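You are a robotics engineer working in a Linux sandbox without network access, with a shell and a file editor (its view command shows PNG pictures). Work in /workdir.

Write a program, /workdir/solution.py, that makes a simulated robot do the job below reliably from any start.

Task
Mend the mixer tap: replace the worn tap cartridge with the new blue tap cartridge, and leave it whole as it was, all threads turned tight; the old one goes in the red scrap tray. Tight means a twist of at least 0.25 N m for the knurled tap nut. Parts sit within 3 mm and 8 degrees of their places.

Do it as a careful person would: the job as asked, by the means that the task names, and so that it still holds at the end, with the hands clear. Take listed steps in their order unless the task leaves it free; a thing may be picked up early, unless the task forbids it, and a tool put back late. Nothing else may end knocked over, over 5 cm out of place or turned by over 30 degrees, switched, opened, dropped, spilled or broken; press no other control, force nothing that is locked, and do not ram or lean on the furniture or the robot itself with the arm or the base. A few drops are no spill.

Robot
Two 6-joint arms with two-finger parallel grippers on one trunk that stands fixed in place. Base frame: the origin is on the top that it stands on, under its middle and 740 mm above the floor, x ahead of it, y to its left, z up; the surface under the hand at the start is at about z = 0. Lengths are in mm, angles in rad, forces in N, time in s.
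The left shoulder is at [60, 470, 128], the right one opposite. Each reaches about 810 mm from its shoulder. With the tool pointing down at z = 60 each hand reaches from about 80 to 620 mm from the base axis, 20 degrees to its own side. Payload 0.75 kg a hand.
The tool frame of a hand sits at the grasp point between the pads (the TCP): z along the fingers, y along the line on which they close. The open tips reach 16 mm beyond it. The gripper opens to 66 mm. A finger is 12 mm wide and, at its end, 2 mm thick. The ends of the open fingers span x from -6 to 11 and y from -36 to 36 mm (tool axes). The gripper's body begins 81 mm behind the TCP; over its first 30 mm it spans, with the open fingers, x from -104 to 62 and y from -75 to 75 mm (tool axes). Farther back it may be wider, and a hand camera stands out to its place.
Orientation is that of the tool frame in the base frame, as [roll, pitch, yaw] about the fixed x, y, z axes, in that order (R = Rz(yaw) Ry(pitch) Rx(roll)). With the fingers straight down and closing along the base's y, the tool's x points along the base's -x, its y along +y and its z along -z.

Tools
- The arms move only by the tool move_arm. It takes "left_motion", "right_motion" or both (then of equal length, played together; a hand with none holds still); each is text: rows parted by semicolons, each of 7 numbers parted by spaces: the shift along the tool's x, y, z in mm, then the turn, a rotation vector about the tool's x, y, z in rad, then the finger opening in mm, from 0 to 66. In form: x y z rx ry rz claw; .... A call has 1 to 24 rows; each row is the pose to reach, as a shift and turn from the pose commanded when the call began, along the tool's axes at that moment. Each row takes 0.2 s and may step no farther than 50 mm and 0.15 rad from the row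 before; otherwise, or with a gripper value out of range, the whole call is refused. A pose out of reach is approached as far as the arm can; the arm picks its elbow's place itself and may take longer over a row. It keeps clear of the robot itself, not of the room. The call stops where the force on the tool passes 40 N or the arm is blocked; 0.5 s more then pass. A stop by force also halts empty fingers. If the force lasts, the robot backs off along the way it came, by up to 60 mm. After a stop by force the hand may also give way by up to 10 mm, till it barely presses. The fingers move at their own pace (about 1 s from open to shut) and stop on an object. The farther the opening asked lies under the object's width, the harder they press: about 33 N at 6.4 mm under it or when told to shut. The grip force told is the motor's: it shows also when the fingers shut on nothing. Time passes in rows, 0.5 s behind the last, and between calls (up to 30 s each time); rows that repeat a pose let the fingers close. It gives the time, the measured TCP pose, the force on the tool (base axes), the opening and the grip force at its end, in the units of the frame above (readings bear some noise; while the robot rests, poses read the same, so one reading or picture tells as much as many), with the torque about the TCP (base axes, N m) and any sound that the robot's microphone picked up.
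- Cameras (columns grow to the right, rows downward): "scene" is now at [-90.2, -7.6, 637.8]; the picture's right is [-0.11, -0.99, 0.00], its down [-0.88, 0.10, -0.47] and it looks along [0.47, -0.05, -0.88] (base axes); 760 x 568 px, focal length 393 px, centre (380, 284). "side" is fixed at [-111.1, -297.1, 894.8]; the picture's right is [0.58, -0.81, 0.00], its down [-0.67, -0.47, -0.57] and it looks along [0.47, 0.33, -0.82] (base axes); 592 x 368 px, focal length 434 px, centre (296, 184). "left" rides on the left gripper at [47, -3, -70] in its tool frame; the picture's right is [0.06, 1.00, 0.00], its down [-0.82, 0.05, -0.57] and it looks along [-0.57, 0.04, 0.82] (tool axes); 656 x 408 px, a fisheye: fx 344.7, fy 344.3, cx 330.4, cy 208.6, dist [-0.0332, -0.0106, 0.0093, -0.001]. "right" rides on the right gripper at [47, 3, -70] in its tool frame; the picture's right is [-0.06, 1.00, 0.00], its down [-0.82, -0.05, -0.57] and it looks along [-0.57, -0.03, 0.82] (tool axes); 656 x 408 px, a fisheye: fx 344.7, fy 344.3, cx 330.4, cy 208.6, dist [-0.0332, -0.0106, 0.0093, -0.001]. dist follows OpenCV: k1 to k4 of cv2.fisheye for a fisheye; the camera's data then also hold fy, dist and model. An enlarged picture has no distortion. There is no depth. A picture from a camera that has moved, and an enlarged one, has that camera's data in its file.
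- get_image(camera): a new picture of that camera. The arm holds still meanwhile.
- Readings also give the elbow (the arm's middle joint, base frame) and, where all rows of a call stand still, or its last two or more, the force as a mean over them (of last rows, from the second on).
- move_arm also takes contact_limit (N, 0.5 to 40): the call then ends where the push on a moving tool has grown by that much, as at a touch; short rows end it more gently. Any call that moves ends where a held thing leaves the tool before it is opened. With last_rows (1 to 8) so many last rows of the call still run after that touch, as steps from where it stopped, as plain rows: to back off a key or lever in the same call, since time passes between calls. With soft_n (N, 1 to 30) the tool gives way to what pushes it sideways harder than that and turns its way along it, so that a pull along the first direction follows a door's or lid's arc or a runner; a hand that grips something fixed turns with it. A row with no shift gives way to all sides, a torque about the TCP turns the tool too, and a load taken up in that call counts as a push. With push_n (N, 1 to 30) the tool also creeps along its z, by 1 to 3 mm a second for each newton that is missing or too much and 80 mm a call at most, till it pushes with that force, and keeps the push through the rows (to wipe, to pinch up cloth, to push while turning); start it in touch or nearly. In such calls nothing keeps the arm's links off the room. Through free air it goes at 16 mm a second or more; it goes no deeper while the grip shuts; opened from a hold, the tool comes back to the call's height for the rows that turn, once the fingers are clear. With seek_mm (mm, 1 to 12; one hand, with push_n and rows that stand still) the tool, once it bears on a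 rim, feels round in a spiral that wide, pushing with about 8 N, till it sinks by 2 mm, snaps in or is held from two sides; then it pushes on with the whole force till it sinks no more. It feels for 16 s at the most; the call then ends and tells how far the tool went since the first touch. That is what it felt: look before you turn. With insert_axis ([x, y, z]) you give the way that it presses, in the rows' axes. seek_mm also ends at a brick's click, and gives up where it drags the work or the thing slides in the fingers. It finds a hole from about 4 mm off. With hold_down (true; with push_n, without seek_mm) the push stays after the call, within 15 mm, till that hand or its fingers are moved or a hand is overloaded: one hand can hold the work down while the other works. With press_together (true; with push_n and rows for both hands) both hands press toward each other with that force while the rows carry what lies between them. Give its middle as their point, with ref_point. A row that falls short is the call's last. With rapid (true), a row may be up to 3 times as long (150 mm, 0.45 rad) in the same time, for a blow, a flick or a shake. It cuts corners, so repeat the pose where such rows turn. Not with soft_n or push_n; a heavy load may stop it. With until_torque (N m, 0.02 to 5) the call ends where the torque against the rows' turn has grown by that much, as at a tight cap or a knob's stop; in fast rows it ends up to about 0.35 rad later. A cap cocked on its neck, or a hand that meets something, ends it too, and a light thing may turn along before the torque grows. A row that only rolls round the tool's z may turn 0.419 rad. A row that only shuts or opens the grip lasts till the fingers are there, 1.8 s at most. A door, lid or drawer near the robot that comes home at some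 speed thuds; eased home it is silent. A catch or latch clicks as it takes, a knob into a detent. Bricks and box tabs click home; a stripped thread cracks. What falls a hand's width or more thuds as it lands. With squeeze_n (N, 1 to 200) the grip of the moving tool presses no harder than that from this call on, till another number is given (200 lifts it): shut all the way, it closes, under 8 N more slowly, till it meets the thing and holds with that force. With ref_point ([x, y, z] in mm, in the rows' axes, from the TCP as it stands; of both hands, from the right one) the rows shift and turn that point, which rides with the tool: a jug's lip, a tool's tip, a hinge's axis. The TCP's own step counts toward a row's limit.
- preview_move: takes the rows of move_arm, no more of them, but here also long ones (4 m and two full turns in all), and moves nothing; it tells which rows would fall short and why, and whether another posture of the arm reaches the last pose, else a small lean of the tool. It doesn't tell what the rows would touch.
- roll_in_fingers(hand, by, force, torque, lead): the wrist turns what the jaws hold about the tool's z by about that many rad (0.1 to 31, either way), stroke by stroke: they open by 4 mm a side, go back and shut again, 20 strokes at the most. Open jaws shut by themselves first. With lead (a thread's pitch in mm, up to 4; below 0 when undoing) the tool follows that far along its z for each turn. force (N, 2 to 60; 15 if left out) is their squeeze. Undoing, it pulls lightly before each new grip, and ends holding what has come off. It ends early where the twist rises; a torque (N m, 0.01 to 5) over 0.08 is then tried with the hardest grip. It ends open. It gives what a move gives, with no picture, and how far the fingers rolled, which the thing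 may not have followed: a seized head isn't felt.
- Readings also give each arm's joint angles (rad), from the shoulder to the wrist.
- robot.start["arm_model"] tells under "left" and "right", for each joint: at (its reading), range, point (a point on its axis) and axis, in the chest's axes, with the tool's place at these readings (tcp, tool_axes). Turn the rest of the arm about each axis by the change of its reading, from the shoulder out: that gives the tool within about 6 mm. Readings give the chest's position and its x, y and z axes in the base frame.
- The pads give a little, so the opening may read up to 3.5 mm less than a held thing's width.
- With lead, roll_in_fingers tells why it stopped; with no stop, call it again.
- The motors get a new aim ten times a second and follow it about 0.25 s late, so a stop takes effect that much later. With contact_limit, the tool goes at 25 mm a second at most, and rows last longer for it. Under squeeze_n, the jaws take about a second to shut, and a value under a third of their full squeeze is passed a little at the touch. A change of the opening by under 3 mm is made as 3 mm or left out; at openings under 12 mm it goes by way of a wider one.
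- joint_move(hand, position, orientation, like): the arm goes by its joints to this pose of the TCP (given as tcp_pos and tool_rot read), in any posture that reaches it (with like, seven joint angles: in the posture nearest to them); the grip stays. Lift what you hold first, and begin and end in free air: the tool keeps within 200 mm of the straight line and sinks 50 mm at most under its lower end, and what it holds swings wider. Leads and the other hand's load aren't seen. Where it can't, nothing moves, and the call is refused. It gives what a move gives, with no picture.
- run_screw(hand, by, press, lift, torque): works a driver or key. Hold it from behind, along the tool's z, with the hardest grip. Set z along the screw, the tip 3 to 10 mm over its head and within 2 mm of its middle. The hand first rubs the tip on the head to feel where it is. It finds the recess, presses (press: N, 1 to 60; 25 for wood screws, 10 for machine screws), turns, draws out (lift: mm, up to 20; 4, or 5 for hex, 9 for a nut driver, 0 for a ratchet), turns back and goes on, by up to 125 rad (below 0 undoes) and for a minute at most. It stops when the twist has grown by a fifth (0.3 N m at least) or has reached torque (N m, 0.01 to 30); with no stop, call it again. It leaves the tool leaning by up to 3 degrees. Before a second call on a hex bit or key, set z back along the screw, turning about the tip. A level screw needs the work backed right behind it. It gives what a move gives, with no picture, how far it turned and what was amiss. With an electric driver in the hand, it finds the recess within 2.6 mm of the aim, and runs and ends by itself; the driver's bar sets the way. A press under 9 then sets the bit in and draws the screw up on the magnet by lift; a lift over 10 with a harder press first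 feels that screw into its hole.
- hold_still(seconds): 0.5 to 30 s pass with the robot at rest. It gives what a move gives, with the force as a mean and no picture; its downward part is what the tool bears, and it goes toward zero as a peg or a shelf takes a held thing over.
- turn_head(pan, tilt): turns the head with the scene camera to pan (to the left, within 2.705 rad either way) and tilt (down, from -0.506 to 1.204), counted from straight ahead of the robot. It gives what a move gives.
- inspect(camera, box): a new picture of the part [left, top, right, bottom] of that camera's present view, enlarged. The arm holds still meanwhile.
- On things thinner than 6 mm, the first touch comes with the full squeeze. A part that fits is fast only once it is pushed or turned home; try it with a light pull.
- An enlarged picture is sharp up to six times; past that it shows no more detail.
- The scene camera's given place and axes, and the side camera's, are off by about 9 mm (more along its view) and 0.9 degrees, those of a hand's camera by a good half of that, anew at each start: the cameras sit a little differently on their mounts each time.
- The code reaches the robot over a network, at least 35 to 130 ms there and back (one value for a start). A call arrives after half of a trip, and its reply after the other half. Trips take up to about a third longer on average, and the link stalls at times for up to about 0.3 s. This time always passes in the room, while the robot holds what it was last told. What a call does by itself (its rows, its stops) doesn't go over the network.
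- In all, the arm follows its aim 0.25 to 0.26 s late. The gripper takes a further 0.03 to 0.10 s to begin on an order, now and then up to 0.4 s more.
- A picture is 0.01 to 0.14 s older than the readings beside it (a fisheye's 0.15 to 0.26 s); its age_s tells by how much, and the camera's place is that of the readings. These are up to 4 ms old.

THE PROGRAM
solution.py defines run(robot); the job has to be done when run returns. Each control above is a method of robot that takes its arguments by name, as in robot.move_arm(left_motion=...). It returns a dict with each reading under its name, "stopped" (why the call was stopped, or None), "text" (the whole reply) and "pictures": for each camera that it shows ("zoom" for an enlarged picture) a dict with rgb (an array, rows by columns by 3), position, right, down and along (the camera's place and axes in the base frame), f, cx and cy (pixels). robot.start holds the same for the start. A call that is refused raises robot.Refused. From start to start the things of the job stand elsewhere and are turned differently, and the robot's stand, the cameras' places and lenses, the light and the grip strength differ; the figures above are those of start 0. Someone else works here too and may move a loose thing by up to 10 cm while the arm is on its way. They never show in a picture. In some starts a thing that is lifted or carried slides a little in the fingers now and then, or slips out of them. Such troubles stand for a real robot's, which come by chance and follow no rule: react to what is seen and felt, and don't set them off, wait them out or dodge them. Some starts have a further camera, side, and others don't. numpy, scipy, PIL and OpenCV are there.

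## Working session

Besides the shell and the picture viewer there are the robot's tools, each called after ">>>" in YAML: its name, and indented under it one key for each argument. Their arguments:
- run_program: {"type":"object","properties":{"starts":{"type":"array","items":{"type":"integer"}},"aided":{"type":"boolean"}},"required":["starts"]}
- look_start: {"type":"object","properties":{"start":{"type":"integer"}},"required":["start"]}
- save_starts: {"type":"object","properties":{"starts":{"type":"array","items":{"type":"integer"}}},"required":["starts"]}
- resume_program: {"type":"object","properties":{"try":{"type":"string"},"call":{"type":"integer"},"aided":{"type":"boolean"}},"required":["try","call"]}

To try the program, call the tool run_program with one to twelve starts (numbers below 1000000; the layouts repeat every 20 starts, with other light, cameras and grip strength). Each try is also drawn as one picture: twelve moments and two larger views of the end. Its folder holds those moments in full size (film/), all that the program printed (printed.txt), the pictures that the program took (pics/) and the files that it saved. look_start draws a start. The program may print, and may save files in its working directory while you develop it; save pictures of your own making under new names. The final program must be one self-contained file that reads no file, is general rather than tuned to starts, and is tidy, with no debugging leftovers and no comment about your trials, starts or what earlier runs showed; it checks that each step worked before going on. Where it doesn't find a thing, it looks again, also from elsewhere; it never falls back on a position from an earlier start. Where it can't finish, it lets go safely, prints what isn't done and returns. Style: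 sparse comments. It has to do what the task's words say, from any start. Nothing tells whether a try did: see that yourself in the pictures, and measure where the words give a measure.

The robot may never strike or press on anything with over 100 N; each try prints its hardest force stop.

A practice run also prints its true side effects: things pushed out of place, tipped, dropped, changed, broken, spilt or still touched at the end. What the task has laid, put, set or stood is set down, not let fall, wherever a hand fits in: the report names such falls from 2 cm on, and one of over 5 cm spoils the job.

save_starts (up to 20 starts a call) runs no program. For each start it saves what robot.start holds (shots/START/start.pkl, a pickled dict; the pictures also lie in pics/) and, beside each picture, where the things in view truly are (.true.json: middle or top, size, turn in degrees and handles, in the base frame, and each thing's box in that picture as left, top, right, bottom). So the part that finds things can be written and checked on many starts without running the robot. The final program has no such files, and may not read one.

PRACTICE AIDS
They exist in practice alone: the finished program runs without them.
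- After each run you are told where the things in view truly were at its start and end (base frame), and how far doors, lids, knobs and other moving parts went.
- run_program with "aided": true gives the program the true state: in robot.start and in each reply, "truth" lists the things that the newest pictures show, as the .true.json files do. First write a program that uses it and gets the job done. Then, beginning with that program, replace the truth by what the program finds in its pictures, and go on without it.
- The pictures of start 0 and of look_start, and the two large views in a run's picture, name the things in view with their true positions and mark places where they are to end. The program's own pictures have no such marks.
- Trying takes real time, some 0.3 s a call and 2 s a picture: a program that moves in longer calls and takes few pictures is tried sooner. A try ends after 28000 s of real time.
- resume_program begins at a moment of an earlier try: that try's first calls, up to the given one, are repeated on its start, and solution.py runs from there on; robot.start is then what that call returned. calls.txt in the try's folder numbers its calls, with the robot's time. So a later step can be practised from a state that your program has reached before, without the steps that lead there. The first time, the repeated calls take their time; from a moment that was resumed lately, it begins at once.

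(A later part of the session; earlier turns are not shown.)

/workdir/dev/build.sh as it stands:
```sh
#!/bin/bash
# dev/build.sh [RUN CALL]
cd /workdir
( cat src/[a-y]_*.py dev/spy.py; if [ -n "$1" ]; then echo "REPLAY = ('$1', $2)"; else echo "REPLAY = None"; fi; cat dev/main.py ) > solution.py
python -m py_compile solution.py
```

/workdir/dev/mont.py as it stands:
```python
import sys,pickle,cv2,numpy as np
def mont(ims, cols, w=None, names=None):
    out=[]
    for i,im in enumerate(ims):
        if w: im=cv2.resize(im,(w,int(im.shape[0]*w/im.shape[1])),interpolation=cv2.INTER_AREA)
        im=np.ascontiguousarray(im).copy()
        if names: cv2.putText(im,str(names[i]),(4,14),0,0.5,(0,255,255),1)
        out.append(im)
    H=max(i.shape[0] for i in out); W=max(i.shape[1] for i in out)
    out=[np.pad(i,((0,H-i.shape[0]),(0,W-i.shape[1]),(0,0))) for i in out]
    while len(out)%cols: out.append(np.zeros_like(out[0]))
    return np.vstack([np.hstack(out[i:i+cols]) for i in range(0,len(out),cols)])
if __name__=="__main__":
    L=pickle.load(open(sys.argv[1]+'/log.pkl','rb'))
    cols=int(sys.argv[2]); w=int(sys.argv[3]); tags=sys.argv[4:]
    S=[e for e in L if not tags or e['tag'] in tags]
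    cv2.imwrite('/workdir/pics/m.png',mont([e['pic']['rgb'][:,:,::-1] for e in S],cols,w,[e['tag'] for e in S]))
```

```bash
cd /workdir && cat src/g_job.py
```

```text
# ---------------------------------------------------------------- the job

WIDE = [110, 0, 550, 240]
IN_HAND = (20, 0.5, 20, 0.008, 0.2, 0.02)
HEAD_POSES = ((-0.25, 1.1), (0.3, 1.1), (-0.7, 1.1), (0.0, 0.85))


class Job:
    def __init__(self, robot):
        self.robot = robot
        self.right, self.left = Arm(robot, "right"), Arm(robot, "left")
        self.lever = Part("lever", LEVER, "grey", 167, 13.5, 18, (17, 31), (10, 31), tips=(-0.2, np.pi / 2, np.pi))
        self.dome = Part("dome", DOME, "grey", 100, 44, 5, (48, 54.5), (36, 54.5))
        self.ring = Part("ring", RING, "red", 144, 10.5, 4, (17, 28), (5, 28))
        self.nut = Part("nut", NUT, "warm", 117, 13, 6, (20, 48), (14, 48), ahead=0.5)
        self.worn, self.new = (Part(name, CARTRIDGE, colour, 100, 28, 12, (72, 7), (26, 31), 2.5, (0, np.pi / 2))
                               for name, colour in (("worn cartridge", "wood"), ("blue cartridge", "blue")))
        self.stack = [self.worn, self.nut, self.ring, self.dome, self.lever]
        self.parts = self.stack + [self.new]
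        self.tap = self.hold = self.perch = None
        self.head = np.eye(4)

    @property
    def top(self):
        return max([128] + [part.seat + part.shape.height for part in self.stack])

    def level(self, p):
        """The height of what a part at that place rests on: the board or the table."""
        return BOARD[2] * (abs(apply(inv(self.tap), p)[:2]) < BOARD[:2]).all()

    # ------------------------------------------------------------ looking with the head

    def scene(self, point=None, half=0):
        """The head's picture, or its enlargement round a point."""
        if point is None:
            view = self.overview = View(self.robot.get_image(camera="scene")["pictures"]["scene"])
            self.lens = view.T
            view.T = view.T @ self.head
            return view
        whole = self.overview
        r = half * whole.f / norm(point - whole.T[:3, 3]) * np.array([1.34, 1])
        c = np.clip(whole.project(point), r, np.array([whole.w, whole.h]) - r)
        view = View(self.robot.inspect(camera="scene", box=[int(a) for a in (*(c - r), *(c + r))])["pictures"]["zoom"])
        view.T = whole.T @ inv(self.lens) @ view.T
        return view

    def look_round(self, look):
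        """Tries the look from one head pose after another."""
        for pan, tilt in HEAD_POSES:
            self.robot.turn_head(pan=pan, tilt=tilt)
            self.robot.hold_still(seconds=0.5)
            found = look(self.scene())
            if found is not None:
                break
        if (pan, tilt) != HEAD_POSES[0]:
            self.robot.turn_head(pan=HEAD_POSES[0][0], tilt=HEAD_POSES[0][1])
        return found

    def find_tap(self, whole):
        board = guess_board(whole)
        if board is None:
            return None
        view, found = self.scene(board[:3, 3] + 60 * UP, 150), []
        for quarter in range(4):
            fit = fit_board(view, inv(board @ spin(quarter * np.pi / 2)) @ view.T, 2, False)
            if fit:
                seen = view.T @ inv(fit[0])
                found.append((seen, fit_shape(view, WHOLE_TAP, seen, seen, np.array([1, 1, 1, 0.01, 0.01, 0.02]))[1]))
        say("tap candidates", [(round(f[1], 2), show(f[0])) for f in found])
        if not found:
            return None
        seen = best(found)[0]
        tap = upright(seen[:3, 3] * [1, 1, 0], heading(seen))
        self.head = inv(self.lens) @ tap @ inv(seen) @ self.lens
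        return tap

    @staticmethod
    def find_tray(whole):
        return next(iter(blobs(whole, whole.mask("red"), 10, 9000, 40000)), None)

    def find_part(self, whole, part):
        """A loose part's spot and the side that it rests on."""
        odd = cv2.morphologyEx(1 - whole.mask("mat"), cv2.MORPH_OPEN, np.ones((2, 2)))
        own = whole.mask("brass" if part is self.nut else part.colour)
        others = [other.spot[:3, 3] for other in self.parts if other.spot is not None]
        places = []
        for place in blobs(whole, odd, 25, 250, 7500) + blobs(whole, own, 25, 150, 4500):
            if norm(place - self.tap[:3, 3]) < 550 and all(norm((place - p)[:2]) > 22 for p in others + places):
                places.append(place)
        found = [(None, 0.45)]
        for place in sorted(places, key=lambda p: norm(p - part.last))[:6]:
            view, level = self.scene(place, 80), self.level(place)
            guesses = []
            for side, shape in enumerate(part.sides):
                centre = (shape.points.min(0) + shape.points.max(0)) / 2
                seen = whole.on_plane(whole.project(place), level + centre[2])
                for yaw in [heading(self.tap)] if part.spins(side) else np.arange(0, 2 * np.pi, np.pi / 12):
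                    guess = upright([*seen[:2], level], yaw) @ shift(-centre[0], -centre[1])
                    guesses.append((*scan(view, shape, guess, (21, 21, 0, 0, 0, 0), 3.5), side))
            for side, shape in enumerate(part.sides):
                for guess, _, _ in sorted((g for g in guesses if g[2] == side), key=lambda g: -g[1])[:3]:
                    span = (4, 4, 0, 0, 0, 0 if part.spins(side) else 0.15)
                    X, quality = fit_part(view, shape, part.colour, guess, span, (20, 20, 1, 0.02, 0.02, 1 if span[5] else 0.001))
                    found.append(((X, side, level), quality))
            say("search", part.name, place, [(f[0][1], round(f[1], 2)) for f in found[1:]], best(found)[0] and show(best(found)[0][0]), self.robot.true(part))
            if best(found)[1] > 0.62:
                break
        return best(found)[0]

    def search(self, part):
        self.park(self.right)
        self.park(self.left)
        found = self.look_round(lambda whole: self.find_part(whole, part))
        if found is None:
            raise Trouble(f"the {part.name} was not found")
        part.lay(*found)
        self.bare = from_above(self.overview, "mat") > 0.5

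    # ------------------------------------------------------------ looking with a hand

    def sight(self, span=3):
        """A hand picture over the tap; the board in it corrects the arm's pose."""
        arm = self.right
        view = arm.picture(WIDE)
        fit = fit_board(view, inv(self.tap) @ view.T, span, self.lever not in self.stack + [arm.load])
        before = arm.T
        if fit:
            arm.learn(self.tap @ fit[0], fit[1])
            view.T = arm.T @ arm.mount
        say("   sight", "jump " + str(gap(before, arm.T)[:3]) if fit else "NO BOARD", "tool", show(inv(self.tap) @ arm.T @ pose(DOWN)))
        return view

    def in_hand(self, arm, view):
        """Measures how the part sits in the fingers, for it may slide."""
        part = arm.load
        for sunk, span in ((0, (3, 0, 3, 0, 0.08, 0)), (9, (7, 0, 14, 0, 0.16, 0)), (5, (10, 0, 18, 0, 0.6, 0))):
            X, quality = fit_part(view, part.shape, part.colour, shift(z=-sunk) @ arm.T @ self.hold, span, IN_HAND)
            say("   in hand", part.name, show(part.grasp @ inv(arm.T) @ X), round(quality, 2), "at", show(inv(self.tap) @ X), self.robot.true(part, self.tap))
            if quality > 0.45:
                self.hold = inv(arm.T) @ X
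                return True
        return False

    def on_table(self, arm, view, part, guess, reach):
        tilt, spins = 0.012 if arm.sightings else 0.06, part.spins(part.side)
        X, quality = fit_part(view, part.sides[part.side], part.colour, guess,
                              (reach, reach, reach / 3, 0, 0, 0 if spins else min(0.2, reach / 60)), (20, 20, 20, tilt, tilt, 0.001 if spins else 1))
        say("   on table", part.name, show(X), round(quality, 2), self.robot.true(part))
        if quality < 0.45:
            return None
        if not arm.sightings:
            arm.learn(guess @ inv(X) @ view.T, np.diag([0.1] * 3 + [4000] * 3))
            X, view.T = arm.T @ arm.mount @ inv(view.T) @ X, arm.T @ arm.mount
        return X

    def on_tap(self, part, heights, reach, tilt):
        """Looks down on the tap for the part at these heights above its seat."""
        arm = self.right
        above = self.tap @ downward([0, 0, max(self.top, part.seat + max(heights) + part.shape.height) + 35])
        self.travel(arm, above)
        view = self.sight()
        X, quality = best(fit_part(view, part.shape, part.colour, self.tap @ shift(z=part.seat + height),
                                   (reach, reach, 4, 0, 0, 0 if part.round else reach / 20), (20, 20, 20, tilt, tilt, 0.001 if part.round else 1)) for height in heights)
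        say("   SEATED" if len(heights) == 1 else "! on tap", part.name, show(inv(self.tap @ shift(z=part.seat)) @ X), round(quality, 2), self.robot.true(part, self.tap))
        return X, quality

    # ------------------------------------------------------------ room

    def boxes(self, part):
        """What stands about, other than the part: each a pose with the low and the high corner."""
        fixed = [(self.tap, -BOARD, BOARD), (self.tap, [-28, -28, 0], [28, 28, self.top]),
                 (self.tap, SPOUT * [1, -1, 0.7], SPOUT * [0, 1, 1]), (np.eye(4), [-30, -30, 0], [30, 30, 600])]
        loose = [(p.spot, p.sides[p.side].points) for p in self.parts if p.spot is not None and p is not part]
        return fixed + [(X, points.min(0), points.max(0)) for X, points in loose]

    def room(self, T, opening, part):
        """How far the hand at T keeps from everything but the part, which it may not reach under."""
        points = apply(T, hand_points(opening))
        points[:, 2] = np.where(points[:, 2] < 30, points[:, 2] + 8, points[:, 2])
        if points[:, 2].min() < 7:
            return 0.0
        return min(sample(self.leaflet, cell(points)[None]).min(), *(from_box(points, *box).min() for box in self.boxes(part)))

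    def free_spot(self, part, side, arms):
        """Where the held part can rest on that side with room for the hand, well within the arms' reach."""
        view, shape = self.scene(), part.sides[side]
        things = sum(from_above(view, colour) for colour in ("blue", "red", "warm")) > 0.5
        free = (self.bare & ~things) | (from_above(view, "mat") > 0.5)
        room = distance(cv2.medianBlur(free.astype(np.uint8), 3))
        for X, low, high in self.boxes(part):
            room = np.minimum(room, from_box(TABLE, X, low - 200 * UP, high + 200 * UP))
        if side:
            room -= shape.radius / 2
        elif part is self.lever:
            room = np.min([sample(room, cell(TABLE - x * self.tap[:3, 0])) + x / 4 for x in (0, 35, 70)], 0)
        away = norm(TABLE - self.tap[:3, 3], axis=-1)
        short = lambda value, least: np.maximum(0, least - value)
        cost = 0.6 * away + 1.2 * short(away, 170) + 2 * short(room, 65) + 20 * short(room, 42) + short(TABLE[..., 0], 100)
        cost += short(self.leaflet, 145) + 20 * short(self.leaflet, 110) + 20 * short(norm(TABLE, axis=-1), 140)
        for arm in arms:
            reach = norm((TABLE - arm.shoulder)[..., :2], axis=-1)
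            cost += 2 * short(-reach, -420) + 20 * short(-reach, -540) + short(reach, 270) + 20 * short(reach, 220)
        grasp = shape.frame @ inv(self.hold)
        for index in np.argsort(cost, axis=None)[:4000:8]:
            spot = np.unravel_index(index, cost.shape)
            for yaw in (0, 1, -1, 2, -2, 3, -3, 4)[:8 if grasp[2, 2] > -0.8 else 1] if room[spot] > 35 else ():
                X = upright(TABLE[spot], heading(self.tap) + yaw * np.pi / 4)
                if all(arm.posture(shift(z=z) @ X @ grasp) is not None for arm in arms for z in (0, 70)) and \
                        self.room(shift(z=4) @ X @ grasp, 66 if side else part.opening, part) > 14:
                    say("   spot", TABLE[spot], yaw, room[spot], cost[spot])
                    return X
        raise Trouble(f"there is no room for the {part.name}")

    # ------------------------------------------------------------ moving

    def travel(self, arm, goal):
        """To the goal, over whatever stands in between."""
        path = arm.line(goal)
        points = np.vstack([hand_points(arm.claw)] + ([apply(self.hold, arm.load.shape.points)] if arm.load else []))
        for T in path:
            under = T[:3, 3] * [1, 1, 0] + 60 * UP
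            low = arm is self.left and arm.load and min(from_box(under, *box) for box in self.boxes(arm.load)) > 65
            floor = np.interp(norm((T - self.tap)[:2, 3]), [70, 130], [self.top + 25, 46 if low else SPOUT[2] + 20])
            wrist = apply(T, [0, 0, -200]) - arm.shoulder
            T[2, 3] += min(max(0, floor - apply(T, points)[:, 2].min()), np.sqrt(max(0, 585 ** 2 - wrist[:2] @ wrist[:2])) - wrist[2])
        if not arm.glide(*(path if len(path) > 2 else []), goal, rest=1):
            raise Trouble(f"the {arm.side} arm was stopped on its way")

    @staticmethod
    def lookout(arm):
        return downward([280, np.sign(arm.shoulder[1]) * 410, 300])

    def park(self, arm):
        if norm(gap(arm.T, self.lookout(arm))[:3]) > 100:
            self.travel(arm, self.lookout(arm))

    def grip(self, arm, part, grasp, width):
        arm.fingers(0, 1)
        self.hold, arm.held = inv(grasp), arm.width
        arm.load = part if abs(arm.width - width) < 4 else None
        return arm.load is not None

    @staticmethod
    def let_go(arm, opening, lift):
        before, arm.load = arm.T, None
        arm.fingers(opening, 1)
        arm.glide(before @ shift(z=-lift), step=12, rest=1)

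    # ------------------------------------------------------------ on the table

    @staticmethod
    def grasps(part):
        """The ways to hold the part as it rests: cost, tool pose on its spot, width, and the side to put it down on."""
        side, frame = part.side, part.sides[part.side].frame
        count = 12 if part.spins(side) else 4 if part.shape is CARTRIDGE and not side else 2
        for yaw in wrap(2 * np.pi * np.arange(count) / count):
            if not side:
                for lean in (0, 0.3, -0.3, 0.55, -0.55, 0.75, -0.75):
                    plain = not lean and (part.round or not yaw)
                    yield 10 * abs(lean) + abs(yaw) / 2 + 3 * (not plain), frame @ spin(yaw) @ part.grasp @ pitch(lean), part.width, 0
                continue
            for lean in (0, 0.3, -0.3, 0.55, -0.55, 0.7, -0.7, 0.8, -0.8):
                grasp = downward(apply(frame, part.waist[0] * UP), yaw) @ pitch(lean) @ shift(-3.5, 0, -9)
                tipped = pitch(-np.pi / 2) @ (spin(-yaw) if part.spins(side) else np.eye(4)) @ grasp
                rights = tipped[2, 2] < -0.63
                yield (4 * abs(abs(lean) - 0.8) if rights else 15 + 10 * abs(lean)) + abs(yaw) / 2, grasp, part.waist[1], side - rights

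    def choose_grasp(self, part, arms):
        options = []
        for cost, grasp, width, side in self.grasps(part):
            for opening in (min(66, max(30, width + 17)), min(66, width + 10)):
                room = self.room(part.spot @ grasp, opening, part)
                total = cost + 3 * max(0, 7 - room) - opening / 8
                options += [(total + 8 * i, arm, grasp, width, opening, side) for i, arm in enumerate(arms) if room > 1]
        for _, arm, grasp, *rest in sorted(options, key=lambda option: option[0]):
            if all(arm.posture(part.spot @ grasp @ shift(z=-height)) is not None for height in (0, 85)):
                say("   grasp", arm.side, show(grasp @ inv(part.sides[part.side].frame @ part.grasp)), rest)
                return arm, grasp, *rest
        raise Trouble(f"the {part.name} is out of reach")

    def pick_up(self, arm, part, grasp, width, opening):
        shape, X, part.spot, arm.claw = part.sides[part.side], part.spot, None, opening
        clear = max(0, shape.height - grasp[2, 3]) + 16
        for height, reach in ((clear + 40, 24), (clear + 6, 7), (0, 3)):
            goal = X @ grasp @ shift(z=-height)
            keyed = reach > 10 and part is self.new and not part.side and grasp[2, 2] < -0.99
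            if keyed:
                goal = goal @ shift(x=24) @ pitch(0.35)
            if reach > 10:
                self.travel(arm, goal)
                arm.settle(goal, 4, 2)
            else:
                arm.descend(goal, 2 if height else 1)
            view, level = arm.picture(WIDE), self.level(X[:3, 3])
            X = self.on_table(arm, view, part, X, reach)
            if X is None:
                break
            if keyed and (angle := lug_angle(view, X)):
                part.lay(X @ spin(angle), 0, level)
                break
        else:
            arm.descend(X @ grasp, 1)
            if self.grip(arm, part, inv(shape.frame) @ grasp, width):
                if part.spins(part.side):
                    self.hold = self.hold @ spin(np.arctan2(-self.hold[1, 0], self.hold[1, 1]))
                p = apply(inv(self.tap), X[:3, 3]) * [1, 1, 0]
                away = self.tap[:3, :3] @ (p - np.clip(p, SPOUT * [1, -1, 0], SPOUT * [0, 1, 0]))
                aside = away * max(0, 45 / (norm(away) + 1) - 1)
                arm.glide(*(pose(p=lift) @ arm.T for lift in (12 * UP, aside + 14 * UP, aside + 30 * UP)), step=10, rest=1)
                self.in_hand(arm, arm.picture(WIDE))
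                return True
            arm.fingers(opening)
        arm.glide(arm.T @ shift(z=-40))
        return False

    def set_down(self, arm, spot, side=0):
        part = arm.load
        frame = part.sides[side].frame
        self.travel(arm, shift(z=22) @ spot @ frame @ inv(self.hold))
        self.in_hand(arm, arm.picture(WIDE))
        arm.descend(shift(z=6) @ spot @ frame @ inv(self.hold), 4)
        for _ in range(5):
            before = arm.T
            arm.press(4, 5)
            X = arm.T @ self.hold @ inv(frame)
            if gap(arm.T, before)[2] < 1.5 and X[2, 3] < spot[2, 3] + 6:
                break
        say("   down", show(X), self.robot.true(part))
        part.lay(X, side, spot[2, 3])
        self.let_go(arm, min(66, max(30, arm.held + 17)), max(0, part.sides[side].height - arm.T[2, 3]) + 38)

    def fetch(self, arm, part):
        """Ends with the part in this arm's fingers, held the way it goes on the tap."""
        other = self.left if arm is self.right else self.right
        for _ in range(10):
            if part.spot is None:
                self.search(part)
            taker, grasp, width, opening, side = self.choose_grasp(part, (arm, other))
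            self.park(other if taker is arm else arm)
            if self.pick_up(taker, part, grasp, width, opening):
                if taker is arm and not part.side and norm(rotvec((part.grasp @ self.hold)[:3, :3])) < 0.2:
                    return
                self.set_down(taker, self.free_spot(part, side, {arm, taker}), side)
                if side != part.side or width != part.width:
                    part.spot = None
        raise Trouble(f"the {part.name} could not be picked up")

    # ------------------------------------------------------------ on the tap

    def take_off(self, part):
        arm, seated = self.right, self.tap @ shift(z=part.seat)
        grasp = (seated if self.perch is None else self.perch) @ part.grasp
        arm.claw = part.opening
        above = grasp @ shift(z=min(-30, grasp[2, 3] - self.top - 32))
        self.travel(arm, above)
        arm.settle(above, 2.5)
        self.sight()
        arm.descend(grasp @ shift(z=-8), 1.5)
        self.sight()
        arm.descend(grasp, 1.0)
        if part is self.nut:
            self.unscrew(grasp, 3 if self.perch is None else 0)
        elif not self.grip(arm, part, part.grasp, part.width):
            raise Lost(f"the {part.name} was not gripped")
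        self.stack, self.perch = [other for other in self.stack if other is not part], None
        free = lambda: shift(z=self.top + 14 - part.seat) @ seated @ inv(self.hold)
        arm.glide(shift(z=np.clip(gap(arm.T, free())[2], 0, 30)) @ arm.T, step=6)
        arm.glide(free(), step=10, rest=1)
        self.in_hand(arm, self.sight())
        arm.glide(free(), step=8)

    def unscrew(self, grasp, strokes):
        """Turns the nut back under a light pull; after so many strokes it tries whether it comes away."""
        arm, home = self.right, self.right.q[5]
        for stroke in range(9):
            arm.roll(2.7 - arm.q[5])
            if not self.grip(arm, self.nut, self.nut.grasp, self.nut.width):
                raise Lost("the nut was not gripped")
            low = arm.T[2, 3]
            arm.play([[0, 0, -4, 0, 0, 0, 0]])
            arm.roll(-2.7 - arm.q[5])
            if stroke >= strokes:
                arm.glide(shift(z=16) @ arm.T, step=5)
                say("   pulled", arm.T[2, 3] - low, arm.force)
                if arm.T[2, 3] > low + 11:
                    arm.glide(shift(z=14) @ arm.T, step=7)
                    return arm.roll(home - arm.q[5])
                arm.glide(shift(z=-16) @ arm.T, step=8)
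            arm.play([[0, 0, 2.7, 0, 0, 0, 0]])
            arm.load = None
            arm.fingers(self.nut.opening)
        raise Trouble("the nut does not come off")

    def put_on(self, part):
        arm = self.right
        goal = lambda height: self.tap @ shift(z=part.seat + height) @ inv(self.hold)
        offset = lambda: inv(self.tap @ shift(z=part.seat)) @ arm.T @ self.hold
        look = lambda: self.in_hand(arm, self.sight())
        clear = self.top + 14 - part.seat
        self.travel(arm, goal(clear + 10))
        look()
        arm.descend(goal(clear), 2)
        for attempt in range(4):
            if offset()[2, 3] > max(part.entry + 25, clear - 8):
                arm.descend(goal(clear - 11), 1.2)
            arm.descend(goal(part.entry + 7), 1)
            look()
            arm.descend(goal(part.entry + 3), 0.6)
            say("   lined up", show(offset()))
            for _ in range(6):
                before = arm.T
                arm.press(part.push, 6, **({"seek_mm": 3} if attempt else {}))
                say("   pressed", show(offset()), arm.force)
                if gap(arm.T, before)[2] < 1.5 or attempt:
                    break
            look()
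            if offset()[2, 3] < (6.5 if part is self.nut else 3):
                break
            say("! stuck", show(offset()))
            arm.glide(goal(part.entry + 14), step=8, rest=1)
            look()
        else:
            raise Trouble(f"the {part.name} does not go on")
        home = arm.q[5]
        if part is self.nut:
            say("   tight", self.tighten())
        self.stack.append(part)
        self.let_go(arm, 66, 0)
        if part is self.nut:
            arm.roll(home - arm.q[5])
        arm.glide(shift(z=self.top + 35 - goal(0)[2, 3]) @ goal(0), step=12, rest=1)
        X, quality = self.on_tap(part, [0], 3, 0.01)

    def tighten(self):
        """Runs the nut down stroke by stroke, then draws it up in small steps. False if it binds early or never."""
        arm, turned, drag = self.right, 0.0, [0.05]
        for _ in range(24):
            if arm.q[5] > 2.4:
                arm.load = None
                arm.fingers(self.nut.opening)
                arm.roll(-2.7 - arm.q[5])
                self.grip(arm, self.nut, inv(self.hold), self.nut.width)
            start = arm.q[5]
            reply = arm.roll(min(2.7, 2.55 - start), 0.25 if turned < 12 else 0.13, until_torque=0.2)
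            turned += arm.q[5] - start
            say("   turned", round(turned, 2), show(inv(self.tap) @ arm.T @ pose(DOWN)), arm.torque, reply["stopped"])
            if not reply["stopped"] and arm.torque[2] < 0.3:
                drag.append(arm.torque[2])
                continue
            twists = [0.0]
            while len(twists) < 16 and arm.q[5] < 2.97 and twists[-1] < 0.45:
                arm.roll(0.03)
                twists.append(arm.torque[2] - np.median(drag))
            say("   twists", np.array(twists), np.median(drag))
            if np.sort(twists)[-2] > 0.33 or twists[-1] >= 0.45:
                return turned > 12
        return False

    # ------------------------------------------------------------ the steps

    def take(self, arm, part):
        """Gets the part into the arm's fingers, from the tap or from the table."""
        if part in self.stack or self.perch is not None:
            self.park(self.left)
            self.take_off(part)
            if arm is self.right:
                return
            self.set_down(self.right, self.free_spot(part, 0, (self.right, self.left)))
        self.fetch(arm, part)

    def strip(self, part):
        self.take(self.right, part)
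        self.set_down(self.right, self.free_spot(part, 0, (self.right,)))

    def scrap(self, part):
        arm = self.left
        self.take(arm, part)
        for _ in range(4):
            self.travel(arm, upright([*self.tray[:2], 45], heading(self.tap)) @ inv(self.hold))
            view = arm.picture([0, 0, 656, 300])
            depth = distance(from_above(view, "mat", 20) < 0.5) * (from_above(view, "red", 20) > 0.5)
            merit = np.minimum(depth, 55) - 0.2 * norm(TABLE - self.tray, axis=-1)
            spot = np.unravel_index(merit.argmax(), merit.shape)
            say("   tray", self.tray, TABLE[spot], depth[spot])
            if depth[spot] > 45 and norm((TABLE[spot] - self.tray)[:2]) < 35:
                self.set_down(arm, upright(TABLE[spot] + 4 * UP, heading(self.tap)))
                return self.park(arm)
            self.park(arm)
            self.tray = self.look_round(self.find_tray)
            if self.tray is None:
                break
        raise Trouble("the scrap tray was not found")

    def mount(self, part):
        self.take(self.right, part)
        self.put_on(part)

    def recover(self, part):
        """After a slip: gets the hand clear and sees whether the part has stayed on the tap."""
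        arm = self.left if self.left.load else self.right
        near = norm(gap(arm.T, self.tap)[:2]) < 60
        say("! LOST", part.name, show(inv(self.tap) @ arm.T))
        part.last, part.spot, self.perch = arm.T[:3, 3] * [1, 1, 0], None, None
        self.stack = [other for other in self.stack if other is not part]
        self.let_go(arm, 66 if near else part.opening, 0)
        arm.glide(shift(z=max(10, (self.top + 60 if near else 110) - arm.T[2, 3])) @ arm.T, step=12)
        if near:
            X, quality = self.on_tap(part, np.arange(0, max(part.entry, self.top - part.seat - 20) + 8, 8), 7, 0.1)
            if quality > 0.5:
                self.perch = X

    def persist(self, step, part):
        say({"strip": "TAKE OFF", "scrap": "SCRAP", "mount": "PUT ON"}[step.__name__], part.name)
        for _ in range(6):
            try:
                return step(part)
            except Lost:
                self.recover(part)
        raise Trouble(f"the {part.name} keeps slipping")

    def prepare(self):
        for arm in (self.left, self.right):
            arm.claw = 66
            for yaw in (0, 0.6, -0.6, 1.2):
                arm.glide(*arm.line(self.lookout(arm) @ spin(yaw)), rest=1)
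                if arm.calibrate():
                    break
            else:
                raise Trouble(f"the {arm.side} camera does not show the fingers")
        self.tap = self.look_round(self.find_tap)
        self.tray = self.look_round(self.find_tray)
        if self.tap is None or self.tray is None:
            raise Trouble("the tap or the scrap tray was not found")
        self.leaflet = from_leaflet(self.scene())
        for part in self.parts:
            part.last = self.tap[:3, 3]
        self.search(self.new)
        self.travel(self.right, self.tap @ downward([-15, 0, 285]))
        self.sight(10)

    def mend(self):
        self.prepare()
        for part in (self.lever, self.dome, self.ring, self.nut):
            self.persist(self.strip, part)
        self.persist(self.scrap, self.worn)
        for part in (self.new, self.nut, self.ring, self.dome, self.lever):
            self.persist(self.mount, part)
        self.park(self.right)
```

```bash
cd /workdir && cat dev/spy.py dev/main.py dev/lib.py dev/u8.py; ls runs | tail -12
```

```text
# ---- development only
import pickle, json, time, traceback, sys
np.set_printoptions(precision=2, suppress=True, linewidth=250)
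_LOGF = None
def say(*a):
    global _LOGF
    if _LOGF is None: _LOGF = open("log.txt", "w")
    print(*a, file=_LOGF, flush=True)
def show(T):
    return "[%.1f %.1f %.1f | %.1f %.1f %.1f]" % (*T[:3, 3], *np.degrees([T[0, 2], T[1, 2], np.arctan2(T[1, 0], T[0, 0])]))
class Spy:
    KEYS = {"lever": "mixer lever", "dome": "chrome dome", "ring": "hot limit ring", "nut": "knurled tap nut", "worn cartridge": "worn tap cartridge", "blue cartridge": "blue tap cartridge"}
    def __init__(s, robot, replay=()):
        s.r, s.start, s.Refused, s.n, s.job, s.replay = robot, robot.start, robot.Refused, 0, None, list(replay)
        if s.replay: s.start = s.replay.pop(0)
        s.out = open("record.pkl", "wb"); s.keep(dict(s.start))
        s.truth = {t["name"]: t for t in s.start.get("truth") or [] if "centre" in t}
        s.origin = np.array(s.truth["chrome dome"]["centre"]) * [1, 1, 0] if "chrome dome" in s.truth else None
    def keep(s, item):
        pickle.dump(item, s.out); s.out.flush()
    def true(s, part, tap=None):
        t = s.truth.get(s.KEYS[part.name])
        if not t or s.origin is None: return ""
        c = np.array(t["centre"]) - s.origin + (0 if tap is not None or s.job.tap is None else s.job.tap[:3, 3])
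        return "TRUE c=%.0f %.0f %.0f foot=%.0f yaw=%.0f tilt=%.0f" % (*c, t["foot_top_z"][0], (t["yaw"] + 270) % 360 - 180, t["tilt"])
    def __getattr__(s, name):
        def call(**kw):
            old = bool(s.replay)
            if old:
                e = s.replay.pop(0); r = e["reply"]
                if e["name"] != name: raise RuntimeError(f"replay differs at {s.n + 1}: {e['name']} / {name}")
            else:
                r = getattr(s.r, name)(**kw)
            s.n += 1
            for t in r.get("truth") or []:
                if "centre" in t: s.truth[t["name"]] = t
            side = "left" if "left_motion" in kw or kw.get("camera") == "left" else "right"
            a = s.job and getattr(s.job, side)
            s.keep(dict(n=s.n, name=name, kw=kw, reply=dict(r), T=a and a.T, mount=a and a.mount, tap=s.job and s.job.tap, hold=s.job and s.job.hold))
            if "right_tcp_pos" in r:
                extra = [l for l in r["text"].split("\n") if not l.startswith(("left_", "right_", "chest", "head", "time", "right joints", "left joints", "stops so"))]
                opts = {k: (np.round(v, 2) if k == "insert_axis" else v) for k, v in kw.items() if not k.endswith("motion")}
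                mo = kw.get("right_motion") or kw.get("left_motion") or ""
                last = np.array(mo.split(";")[-1].split(), float) if mo else ""
                g = lambda k: r[f"{side}_{k}"]
                say(f"  #{s.n} t={r['time']} {side[0]} {mo.count(';') + 1 if mo else name} {last} {opts or ''} p={g('tcp_pos')} w={g('grip_width')} g={g('grip_force')} F={g('wrist_force')} T={g('wrist_torque')} {' | '.join(extra)}")
            else:
                say(f"  #{s.n} pic {kw}")
            return r
        return call
def records(path):
    out = []
    with open(path, "rb") as f:
        while True:
            try: out.append(pickle.load(f))
            except (EOFError, pickle.UnpicklingError): return out
def run(robot):
    replay = ()
    if REPLAY:
        import glob
        replay = records(glob.glob(f"/workdir/runs/{REPLAY[0]}*")[0] + "/record.pkl")[:REPLAY[1] + 1]
    spy = Spy(robot, replay)
    try:
        spy.job = Job(spy)
        spy.job.mend()
        print("DONE", spy.n)
    except Exception:
        say(traceback.format_exc()); print(traceback.format_exc()[-600:])
import sys,pickle,glob,json,time
exec("".join(open(f).read() for f in sorted(glob.glob('/workdir/src/[a-y]_*.py'))))
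np.set_printoptions(precision=2, suppress=True, linewidth=220)
sys.path.insert(0,'/workdir/dev')
from mont import mont
def load(run):
    return {e['n']:e for e in pickle.load(open(glob.glob(f'/workdir/runs/{run}*')[0]+'/log.pkl','rb'))}
def truth(e,name):
    for t in e['truth'] or []:
        if name in t['name'] and 'centre' in t: return t
def save(ims,cols=3,w=None,names=None,path='/workdir/pics/m.png'):
    cv2.imwrite(path,mont([np.clip(i,0,255).astype(np.uint8)[:,:,::-1] for i in ims],cols,w,names))
def dots(im,uv,col=(0,255,255),r=1):
    for p in np.reshape(uv,(-1,2)):
        if np.isfinite(p).all() and abs(p).max()<5000: cv2.circle(im,(int(p[0]*16),int(p[1]*16)),int(r*16),col,-1,cv2.LINE_AA,4)
import itertools
def grid(T,**ax):
    keys='x y z rx ry rz'.split(); out=[]
    for c in itertools.product(*[ax.get(k,[0]) for k in keys]): out.append(T@nudge(np.array(c,float)))
    return out
def vw(e):
    v=View(e['pic']); 
    if e['cam']!='scene': v.T=e['T']@e['mount']
    return v
def draw(v,shape,X,zoom=1):
    im=v.rgb.astype(np.uint8).copy(); P,D=shape.edges((inv(X)@v.T)[:3,3]); uv=v.project(apply(X,P))
    c=(uv.min(0)+uv.max(0))/2; h=max(uv.max(0)-uv.min(0))/2*1.15; s=328/h
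    im=cv2.warpAffine(im,np.array([[s,0,328-s*c[0]],[0,s,328-s*c[1]]]),(656,656),flags=cv2.INTER_CUBIC)
    dots(im,(uv-c)*s+328,(0,255,255),1.2); return im
def measure(build,p0,items,free,rounds=4,spread=np.array([9,9,9,.02,.02,.02])):
    p=dict(p0); Xs=[X for v,X in items]
    for it in range(rounds):
        sh=build(**p); obs=[]
        for i,(v,X0) in enumerate(items):
            Xs[i],q=fit_shape(v,sh,Xs[i],X0,spread,reaches=(4,2.5) if it<2 else (2.5,2)); obs.append((fit_shape.last,q))
        # sensitivities of the edge points by nearest correspondence
        rows=[];rhs=[]
        shs={k:build(**{**p,k:p[k]+0.02}) for k in free}
        for i,(v,X0) in enumerate(items):
            (P,seen,n,res),q=obs[i]; T=inv(v.T)@Xs[i]
            idx=np.array([np.argmin(norm(sh.lines[:,:3]-a,axis=1)) for a in P]); on=norm(sh.lines[idx,:3]-P,axis=1)<1e-6
            f=lambda Q,T=T:((v.pix(apply(T,Q))-seen)*n).sum(1)
            r0=f(P); J=np.zeros((len(P),len(free)+6*len(items)))
            for j,k in enumerate(free):
                if len(shs[k].lines)==len(sh.lines): J[:,j]=(f(P+shs[k].lines[idx,:3]-sh.lines[idx,:3])-r0)/0.02
            for j in range(6): J[:,len(free)+6*i+j]=(f(P,T@nudge(np.eye(6)[j]*1e-4))-r0)/1e-4
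            w=on/np.sqrt(1+(r0/1.0)**2)
            rows.append(J*w[:,None]); rhs.append(-r0*w)
            Jp=np.zeros((6,J.shape[1])); Jp[:,len(free)+6*i:len(free)+6*i+6]=np.diag(1/spread); rows.append(Jp); E=inv(X0)@Xs[i]; rhs.append(-np.r_[E[:3,3],rotvec(E[:3,:3])]/spread)
        rows.append(np.eye(len(free),rows[0].shape[1])); rhs.append(np.zeros(len(free)))
        d=np.linalg.lstsq(np.vstack(rows),np.concatenate(rhs),rcond=None)[0]
        for j,k in enumerate(free): p[k]+=d[j]
        for i in range(len(items)): Xs[i]=Xs[i]@nudge(d[len(free)+6*i:][:6])
    print({k:round(float(x),2) for k,x in p.items()},[round(o[1],2) for o in obs])
    return build(**p),Xs
def start(e,name,sh,h,rng=6,ry=[0]):
    v=vw(e); t=truth(e,name); X=upright(np.array(t['centre'])-[0,0,h/2])
    a=np.arange(-rng,rng+.1,1.)
    X2=best_guess(v,sh,grid(X,x=a,y=a,z=np.arange(-4,4.1,2),ry=ry),2.0)
    return v,X2
tap=upright([350,-150,0])
def seen(e,sp=False):
    v=View(e['pic']); g=fit_board(v,inv(tap)@e['T']@e['mount'],8,sp)
    if g is None: return None
    v.T=g[0]; return v
def shot(s):
    st=pickle.load(open(f'/workdir/shots/{s}/start.pkl','rb'))
    T={}
    for f in glob.glob(f'/workdir/shots/{s}/pics/*.true.json'):
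        tr=json.load(open(f)); tr=tr if isinstance(tr,list) else tr['things']
        for t in tr:
            if 'centre' in t: T[t['name']]=t
    return st,T
def classes(v):
    im=np.zeros_like(v.rgb)
    for k,c in dict(mat=(0,110,0),red=(255,0,0),blue=(0,0,255),brass=(255,255,0),wood=(170,100,40),grey=(200,200,200)).items(): im[v.mask(k)>0]=c
    return im

def rec(run):
    out=[]
    with open(glob.glob(f'/workdir/runs/{run}*')[0]+'/record.pkl','rb') as f:
        while True:
            try: out.append(pickle.load(f))
            except (EOFError,pickle.UnpicklingError): return out
def rv(e):
    p=e['reply']['pictures']; v=View(p.get('zoom') or p['scene'])
    if e['kw'].get('camera') not in ('scene',None): v.T=e['T']@e['mount']
    return v
exec(open('/workdir/dev/lib.py').read())
def show(T): return "[%.1f %.1f %.1f | %.1f %.1f %.1f]" % (*T[:3, 3], *np.degrees([T[0, 2], T[1, 2], np.arctan2(T[1, 0], T[0, 0])]))
say=print
for s in (0,5,14,4):
    st,T=shot(s)
    class Rb:
        start=st
        def get_image(s,**k): return st
    J=Job(Rb()); J.tap=upright(np.array(T['chrome dome']['centre'])*[1,1,0]); v=J.scene(); J.leaflet=from_leaflet(v); J.bare=from_above(v,'mat')>.5
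    t=T['blue tap cartridge']; J.new.lay(upright(np.array(t['centre'],float),np.radians(t['yaw']+90)),0,0)
    t=time.time()
    for p in J.stack[::-1]:
        J.hold=inv(p.grasp); J.stack.remove(p)
        X=J.free_spot(p,0,(J.right,J.left) if p is J.worn else (J.right,)); p.lay(X,0,0)
    for p in J.parts: J.choose_grasp(p,(J.right,J.left))
    if s==0:
      for p in J.parts[1:]:
        for side in range(1,len(p.sides)):
          p.lay(upright([250,-280,0],1.),side,0); keep=[(o,o.spot) for o in J.parts if o is not p]
          for o,_ in keep: o.spot=None
          print(p.name,side)
          try: J.choose_grasp(p,(J.right,J.left))
          except Trouble as e: print(e)
    print(time.time()-t)
010_start1
011_start1
012_start1
012_start5
013_start1
014_start1
015_start2
015_start3
015_start4
015_start5
015_start6
015_start7
```

```bash
cd /workdir && dev/build.sh && cp -r src dev/src_v3
```

```text
(no output)
```

>>> run_program:
  starts: [0,2,3,4,5,6]
  aided: true

```text
start 0: the program ran to its end; ended at 571 s after 479 calls; force stops 0; side effects: none; picture: runs/016_start0/film.png
truly, at the start (base frame, mm): blue tap cartridge middle [213.0, -172.0, 40.0], turned -172.0 degrees; chrome dome middle [350.0, -150.0, 131.0], turned -90.0 degrees; mixer lever middle [315.0, -150.0, 178.0], turned -90.0 degrees; red scrap tray top [320.0, 180.0, 4.0], turned -90.0 degrees; red scrap tray middle [320.0, 180.0, 13.0], turned -90.0 degrees
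truly, at the end (base frame, mm): blue tap cartridge middle [348.0, -150.0, 140.0], turned -89.0 degrees; chrome dome middle [350.0, -149.0, 131.0], turned -90.0 degrees; mixer lever middle [316.0, -150.0, 178.0], turned -89.0 degrees; worn tap cartridge middle [304.0, 185.0, 44.0], turned -87.0 degrees; red scrap tray top [320.0, 180.0, 4.0], turned -90.0 degrees; red scrap tray middle [320.0, 180.0, 13.0], turned -90.0 degrees
DONE 479

start 2: the program ran to its end; ended at 567 s after 478 calls; force stops 0; side effects: none; picture: runs/016_start2/film.png
truly, at the start (base frame, mm): blue tap cartridge middle [174.0, -222.0, 40.0], turned 169.0 degrees; chrome dome middle [200.0, -100.0, 131.0], turned -90.0 degrees; mixer lever middle [166.0, -100.0, 178.0], turned -90.0 degrees; red scrap tray top [170.0, 230.0, 4.0], turned -90.0 degrees; mixer tap leaflet middle [433.0, -46.0, 133.0], turned -93.0 degrees; red scrap tray middle [170.0, 230.0, 13.0], turned -90.0 degrees
truly, at the end (base frame, mm): blue tap cartridge middle [198.0, -100.0, 140.0], turned -90.0 degrees; chrome dome middle [200.0, -99.0, 131.0], turned -90.0 degrees; mixer lever middle [166.0, -100.0, 178.0], turned -90.0 degrees; worn tap cartridge middle [154.0, 236.0, 44.0], turned -90.0 degrees; red scrap tray top [170.0, 230.0, 4.0], turned -90.0 degrees; red scrap tray middle [170.0, 230.0, 13.0], turned -90.0 degrees; mixer tap leaflet middle [433.0, -46.0, 133.0], turned -93.0 degrees
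DONE 478

start 3: the program ran to its end; ended at 471 s after 389 calls; force stops 0; side effects: none; picture: runs/016_start3/film.png
truly, at the start (base frame, mm): blue tap cartridge middle [104.0, -254.0, 40.0], turned -64.0 degrees; chrome dome middle [250.0, -50.0, 131.0], turned -90.0 degrees; mixer lever middle [216.0, -50.0, 178.0], turned -90.0 degrees; red scrap tray top [220.0, 280.0, 4.0], turned -90.0 degrees; mixer tap leaflet middle [471.0, -128.0, 133.0], turned -103.0 degrees; red scrap tray middle [220.0, 280.0, 13.0], turned -90.0 degrees
truly, at the end (base frame, mm): blue tap cartridge middle [248.0, -50.0, 140.0], turned -90.0 degrees; knurled tap nut middle [250.0, -50.0, 130.0], turned 178.0 degrees; hot limit ring middle [250.0, -49.0, 148.0], turned -90.0 degrees; chrome dome middle [292.0, -226.0, 31.0], turned -88.0 degrees; mixer lever middle [88.0, -161.0, 7.0], turned -90.0 degrees; worn tap cartridge middle [208.0, 292.0, 44.0], turned -89.0 degrees; red scrap tray top [220.0, 280.0, 4.0], turned -90.0 degrees; red scrap tray middle [220.0, 280.0, 13.0], turned -90.0 degrees; mixer tap leaflet middle [471.0, -128.0, 133.0], turned -103.0 degrees
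ion.py", line 1277, in persist
    return step(part)
  File "solution.py", line 1256, in mount
    self.take(self.right, part)
    ~~~~~~~~~^^^^^^^^^^^^^^^^^^
  File "solution.py", line 1230, in take
    self.fetch(arm, part)
    ~~~~~~~~~~^^^^^^^^^^^
  File "solution.py", line 1099, in fetch
    taker, grasp, width, opening, side = self.choose_grasp(part, (arm, other))
                                         ~~~~~~~~~~~~~~~~~^^^^^^^^^^^^^^^^^^^^
  File "solution.py", line 1040, in choose_grasp
    raise Trouble(f"the {part.name} is out of reach")
<run_path>.Trouble: the dome is out of reach

start 4: the program ran to its end; ended at 207 s after 142 calls; force stops 0; side effects: none; picture: runs/016_start4/film.png
truly, at the start (base frame, mm): blue tap cartridge middle [119.0, -328.0, 40.0], turned -171.0 degrees; chrome dome middle [250.0, -50.0, 131.0], turned -90.0 degrees; mixer lever middle [215.0, -50.0, 178.0], turned -90.0 degrees; red scrap tray top [220.0, 280.0, 4.0], turned -90.0 degrees; mixer tap leaflet middle [470.0, 3.0, 133.0], turned -88.0 degrees; red scrap tray middle [220.0, 280.0, 13.0], turned -90.0 degrees
truly, at the end (base frame, mm): blue tap cartridge middle [119.0, -328.0, 40.0], turned -171.0 degrees; chrome dome middle [250.0, -50.0, 131.0], turned -90.0 degrees; mixer lever middle [204.0, -206.0, 51.0], turned -89.0 degrees; worn tap cartridge middle [248.0, -50.0, 140.0], turned -90.0 degrees; red scrap tray top [220.0, 280.0, 4.0], turned -90.0 degrees; red scrap tray middle [220.0, 280.0, 13.0], turned -90.0 degrees
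  File "solution.py", line 1305, in mend
    self.persist(self.strip, part)
    ~~~~~~~~~~~~^^^^^^^^^^^^^^^^^^
  File "solution.py", line 1277, in persist
    return step(part)
  File "solution.py", line 1233, in strip
    self.take(self.right, part)
    ~~~~~~~~~^^^^^^^^^^^^^^^^^^
  File "solution.py", line 1230, in take
    self.fetch(arm, part)
    ~~~~~~~~~~^^^^^^^^^^^
  File "solution.py", line 1098, in fetch
    self.search(part)
    ~~~~~~~~~~~^^^^^^
  File "solution.py", line 876, in search
    raise Trouble(f"the {part.name} was not found")
<run_path>.Trouble: the lever was not found

start 5: the program ran to its end; ended at 663 s after 545 calls; force stops 0; side effects: none; picture: runs/016_start5/film.png
truly, at the start (base frame, mm): blue tap cartridge middle [127.0, -115.0, 40.0], turned 137.0 degrees; chrome dome middle [250.0, -150.0, 131.0], turned -90.0 degrees; mixer lever middle [215.0, -150.0, 178.0], turned -90.0 degrees; red scrap tray top [220.0, 180.0, 4.0], turned -90.0 degrees; mixer tap leaflet middle [474.0, -280.0, 133.0], turned -100.0 degrees; red scrap tray middle [220.0, 180.0, 13.0], turned -90.0 degrees
truly, at the end (base frame, mm): blue tap cartridge middle [248.0, -150.0, 140.0], turned -90.0 degrees; knurled tap nut middle [61.0, -297.0, 14.0], turned -76.0 degrees; hot limit ring middle [67.0, -145.0, 5.0], turned -88.0 degrees; chrome dome middle [228.0, -323.0, 31.0], turned -88.0 degrees; mixer lever middle [52.0, -211.0, 7.0], turned -89.0 degrees; worn tap cartridge middle [214.0, 198.0, 44.0], turned -3.0 degrees; red scrap tray top [220.0, 180.0, 4.0], turned -90.0 degrees; red scrap tray middle [220.0, 180.0, 13.0], turned -90.0 degrees; mixer tap leaflet middle [474.0, -280.0, 133.0], turned -100.0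 degrees
solution.py", line 1377, in run
    spy.job.mend()
    ~~~~~~~~~~~~^^
  File "solution.py", line 1308, in mend
    self.persist(self.mount, part)
    ~~~~~~~~~~~~^^^^^^^^^^^^^^^^^^
  File "solution.py", line 1277, in persist
    return step(part)
  File "solution.py", line 1256, in mount
    self.take(self.right, part)
    ~~~~~~~~~^^^^^^^^^^^^^^^^^^
  File "solution.py", line 1230, in take
    self.fetch(arm, part)
    ~~~~~~~~~~^^^^^^^^^^^
  File "solution.py", line 1107, in fetch
    raise Trouble(f"the {part.name} could not be picked up")
<run_path>.Trouble: the nut could not be picked up

start 6: the program ran to its end; ended at 633 s after 504 calls; force stops 0; side effects: none; picture: runs/016_start6/film.png
truly, at the start (base frame, mm): blue tap cartridge middle [178.0, -224.0, 40.0], turned -26.0 degrees; chrome dome middle [200.0, -100.0, 131.0], turned -90.0 degrees; mixer lever middle [166.0, -100.0, 178.0], turned -90.0 degrees; red scrap tray top [170.0, 230.0, 4.0], turned -90.0 degrees; mixer tap leaflet middle [428.0, -59.0, 133.0], turned -83.0 degrees; red scrap tray middle [170.0, 230.0, 13.0], turned -90.0 degrees
truly, at the end (base frame, mm): blue tap cartridge middle [198.0, -100.0, 140.0], turned -89.0 degrees; chrome dome middle [200.0, -100.0, 131.0], turned -89.0 degrees; mixer lever middle [165.0, -100.0, 178.0], turned -89.0 degrees; worn tap cartridge middle [153.0, 245.0, 44.0], turned -92.0 degrees; red scrap tray top [170.0, 230.0, 4.0], turned -90.0 degrees; red scrap tray middle [170.0, 230.0, 13.0], turned -90.0 degrees; mixer tap leaflet middle [428.0, -59.0, 133.0], turned -83.0 degrees
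DONE 504
```

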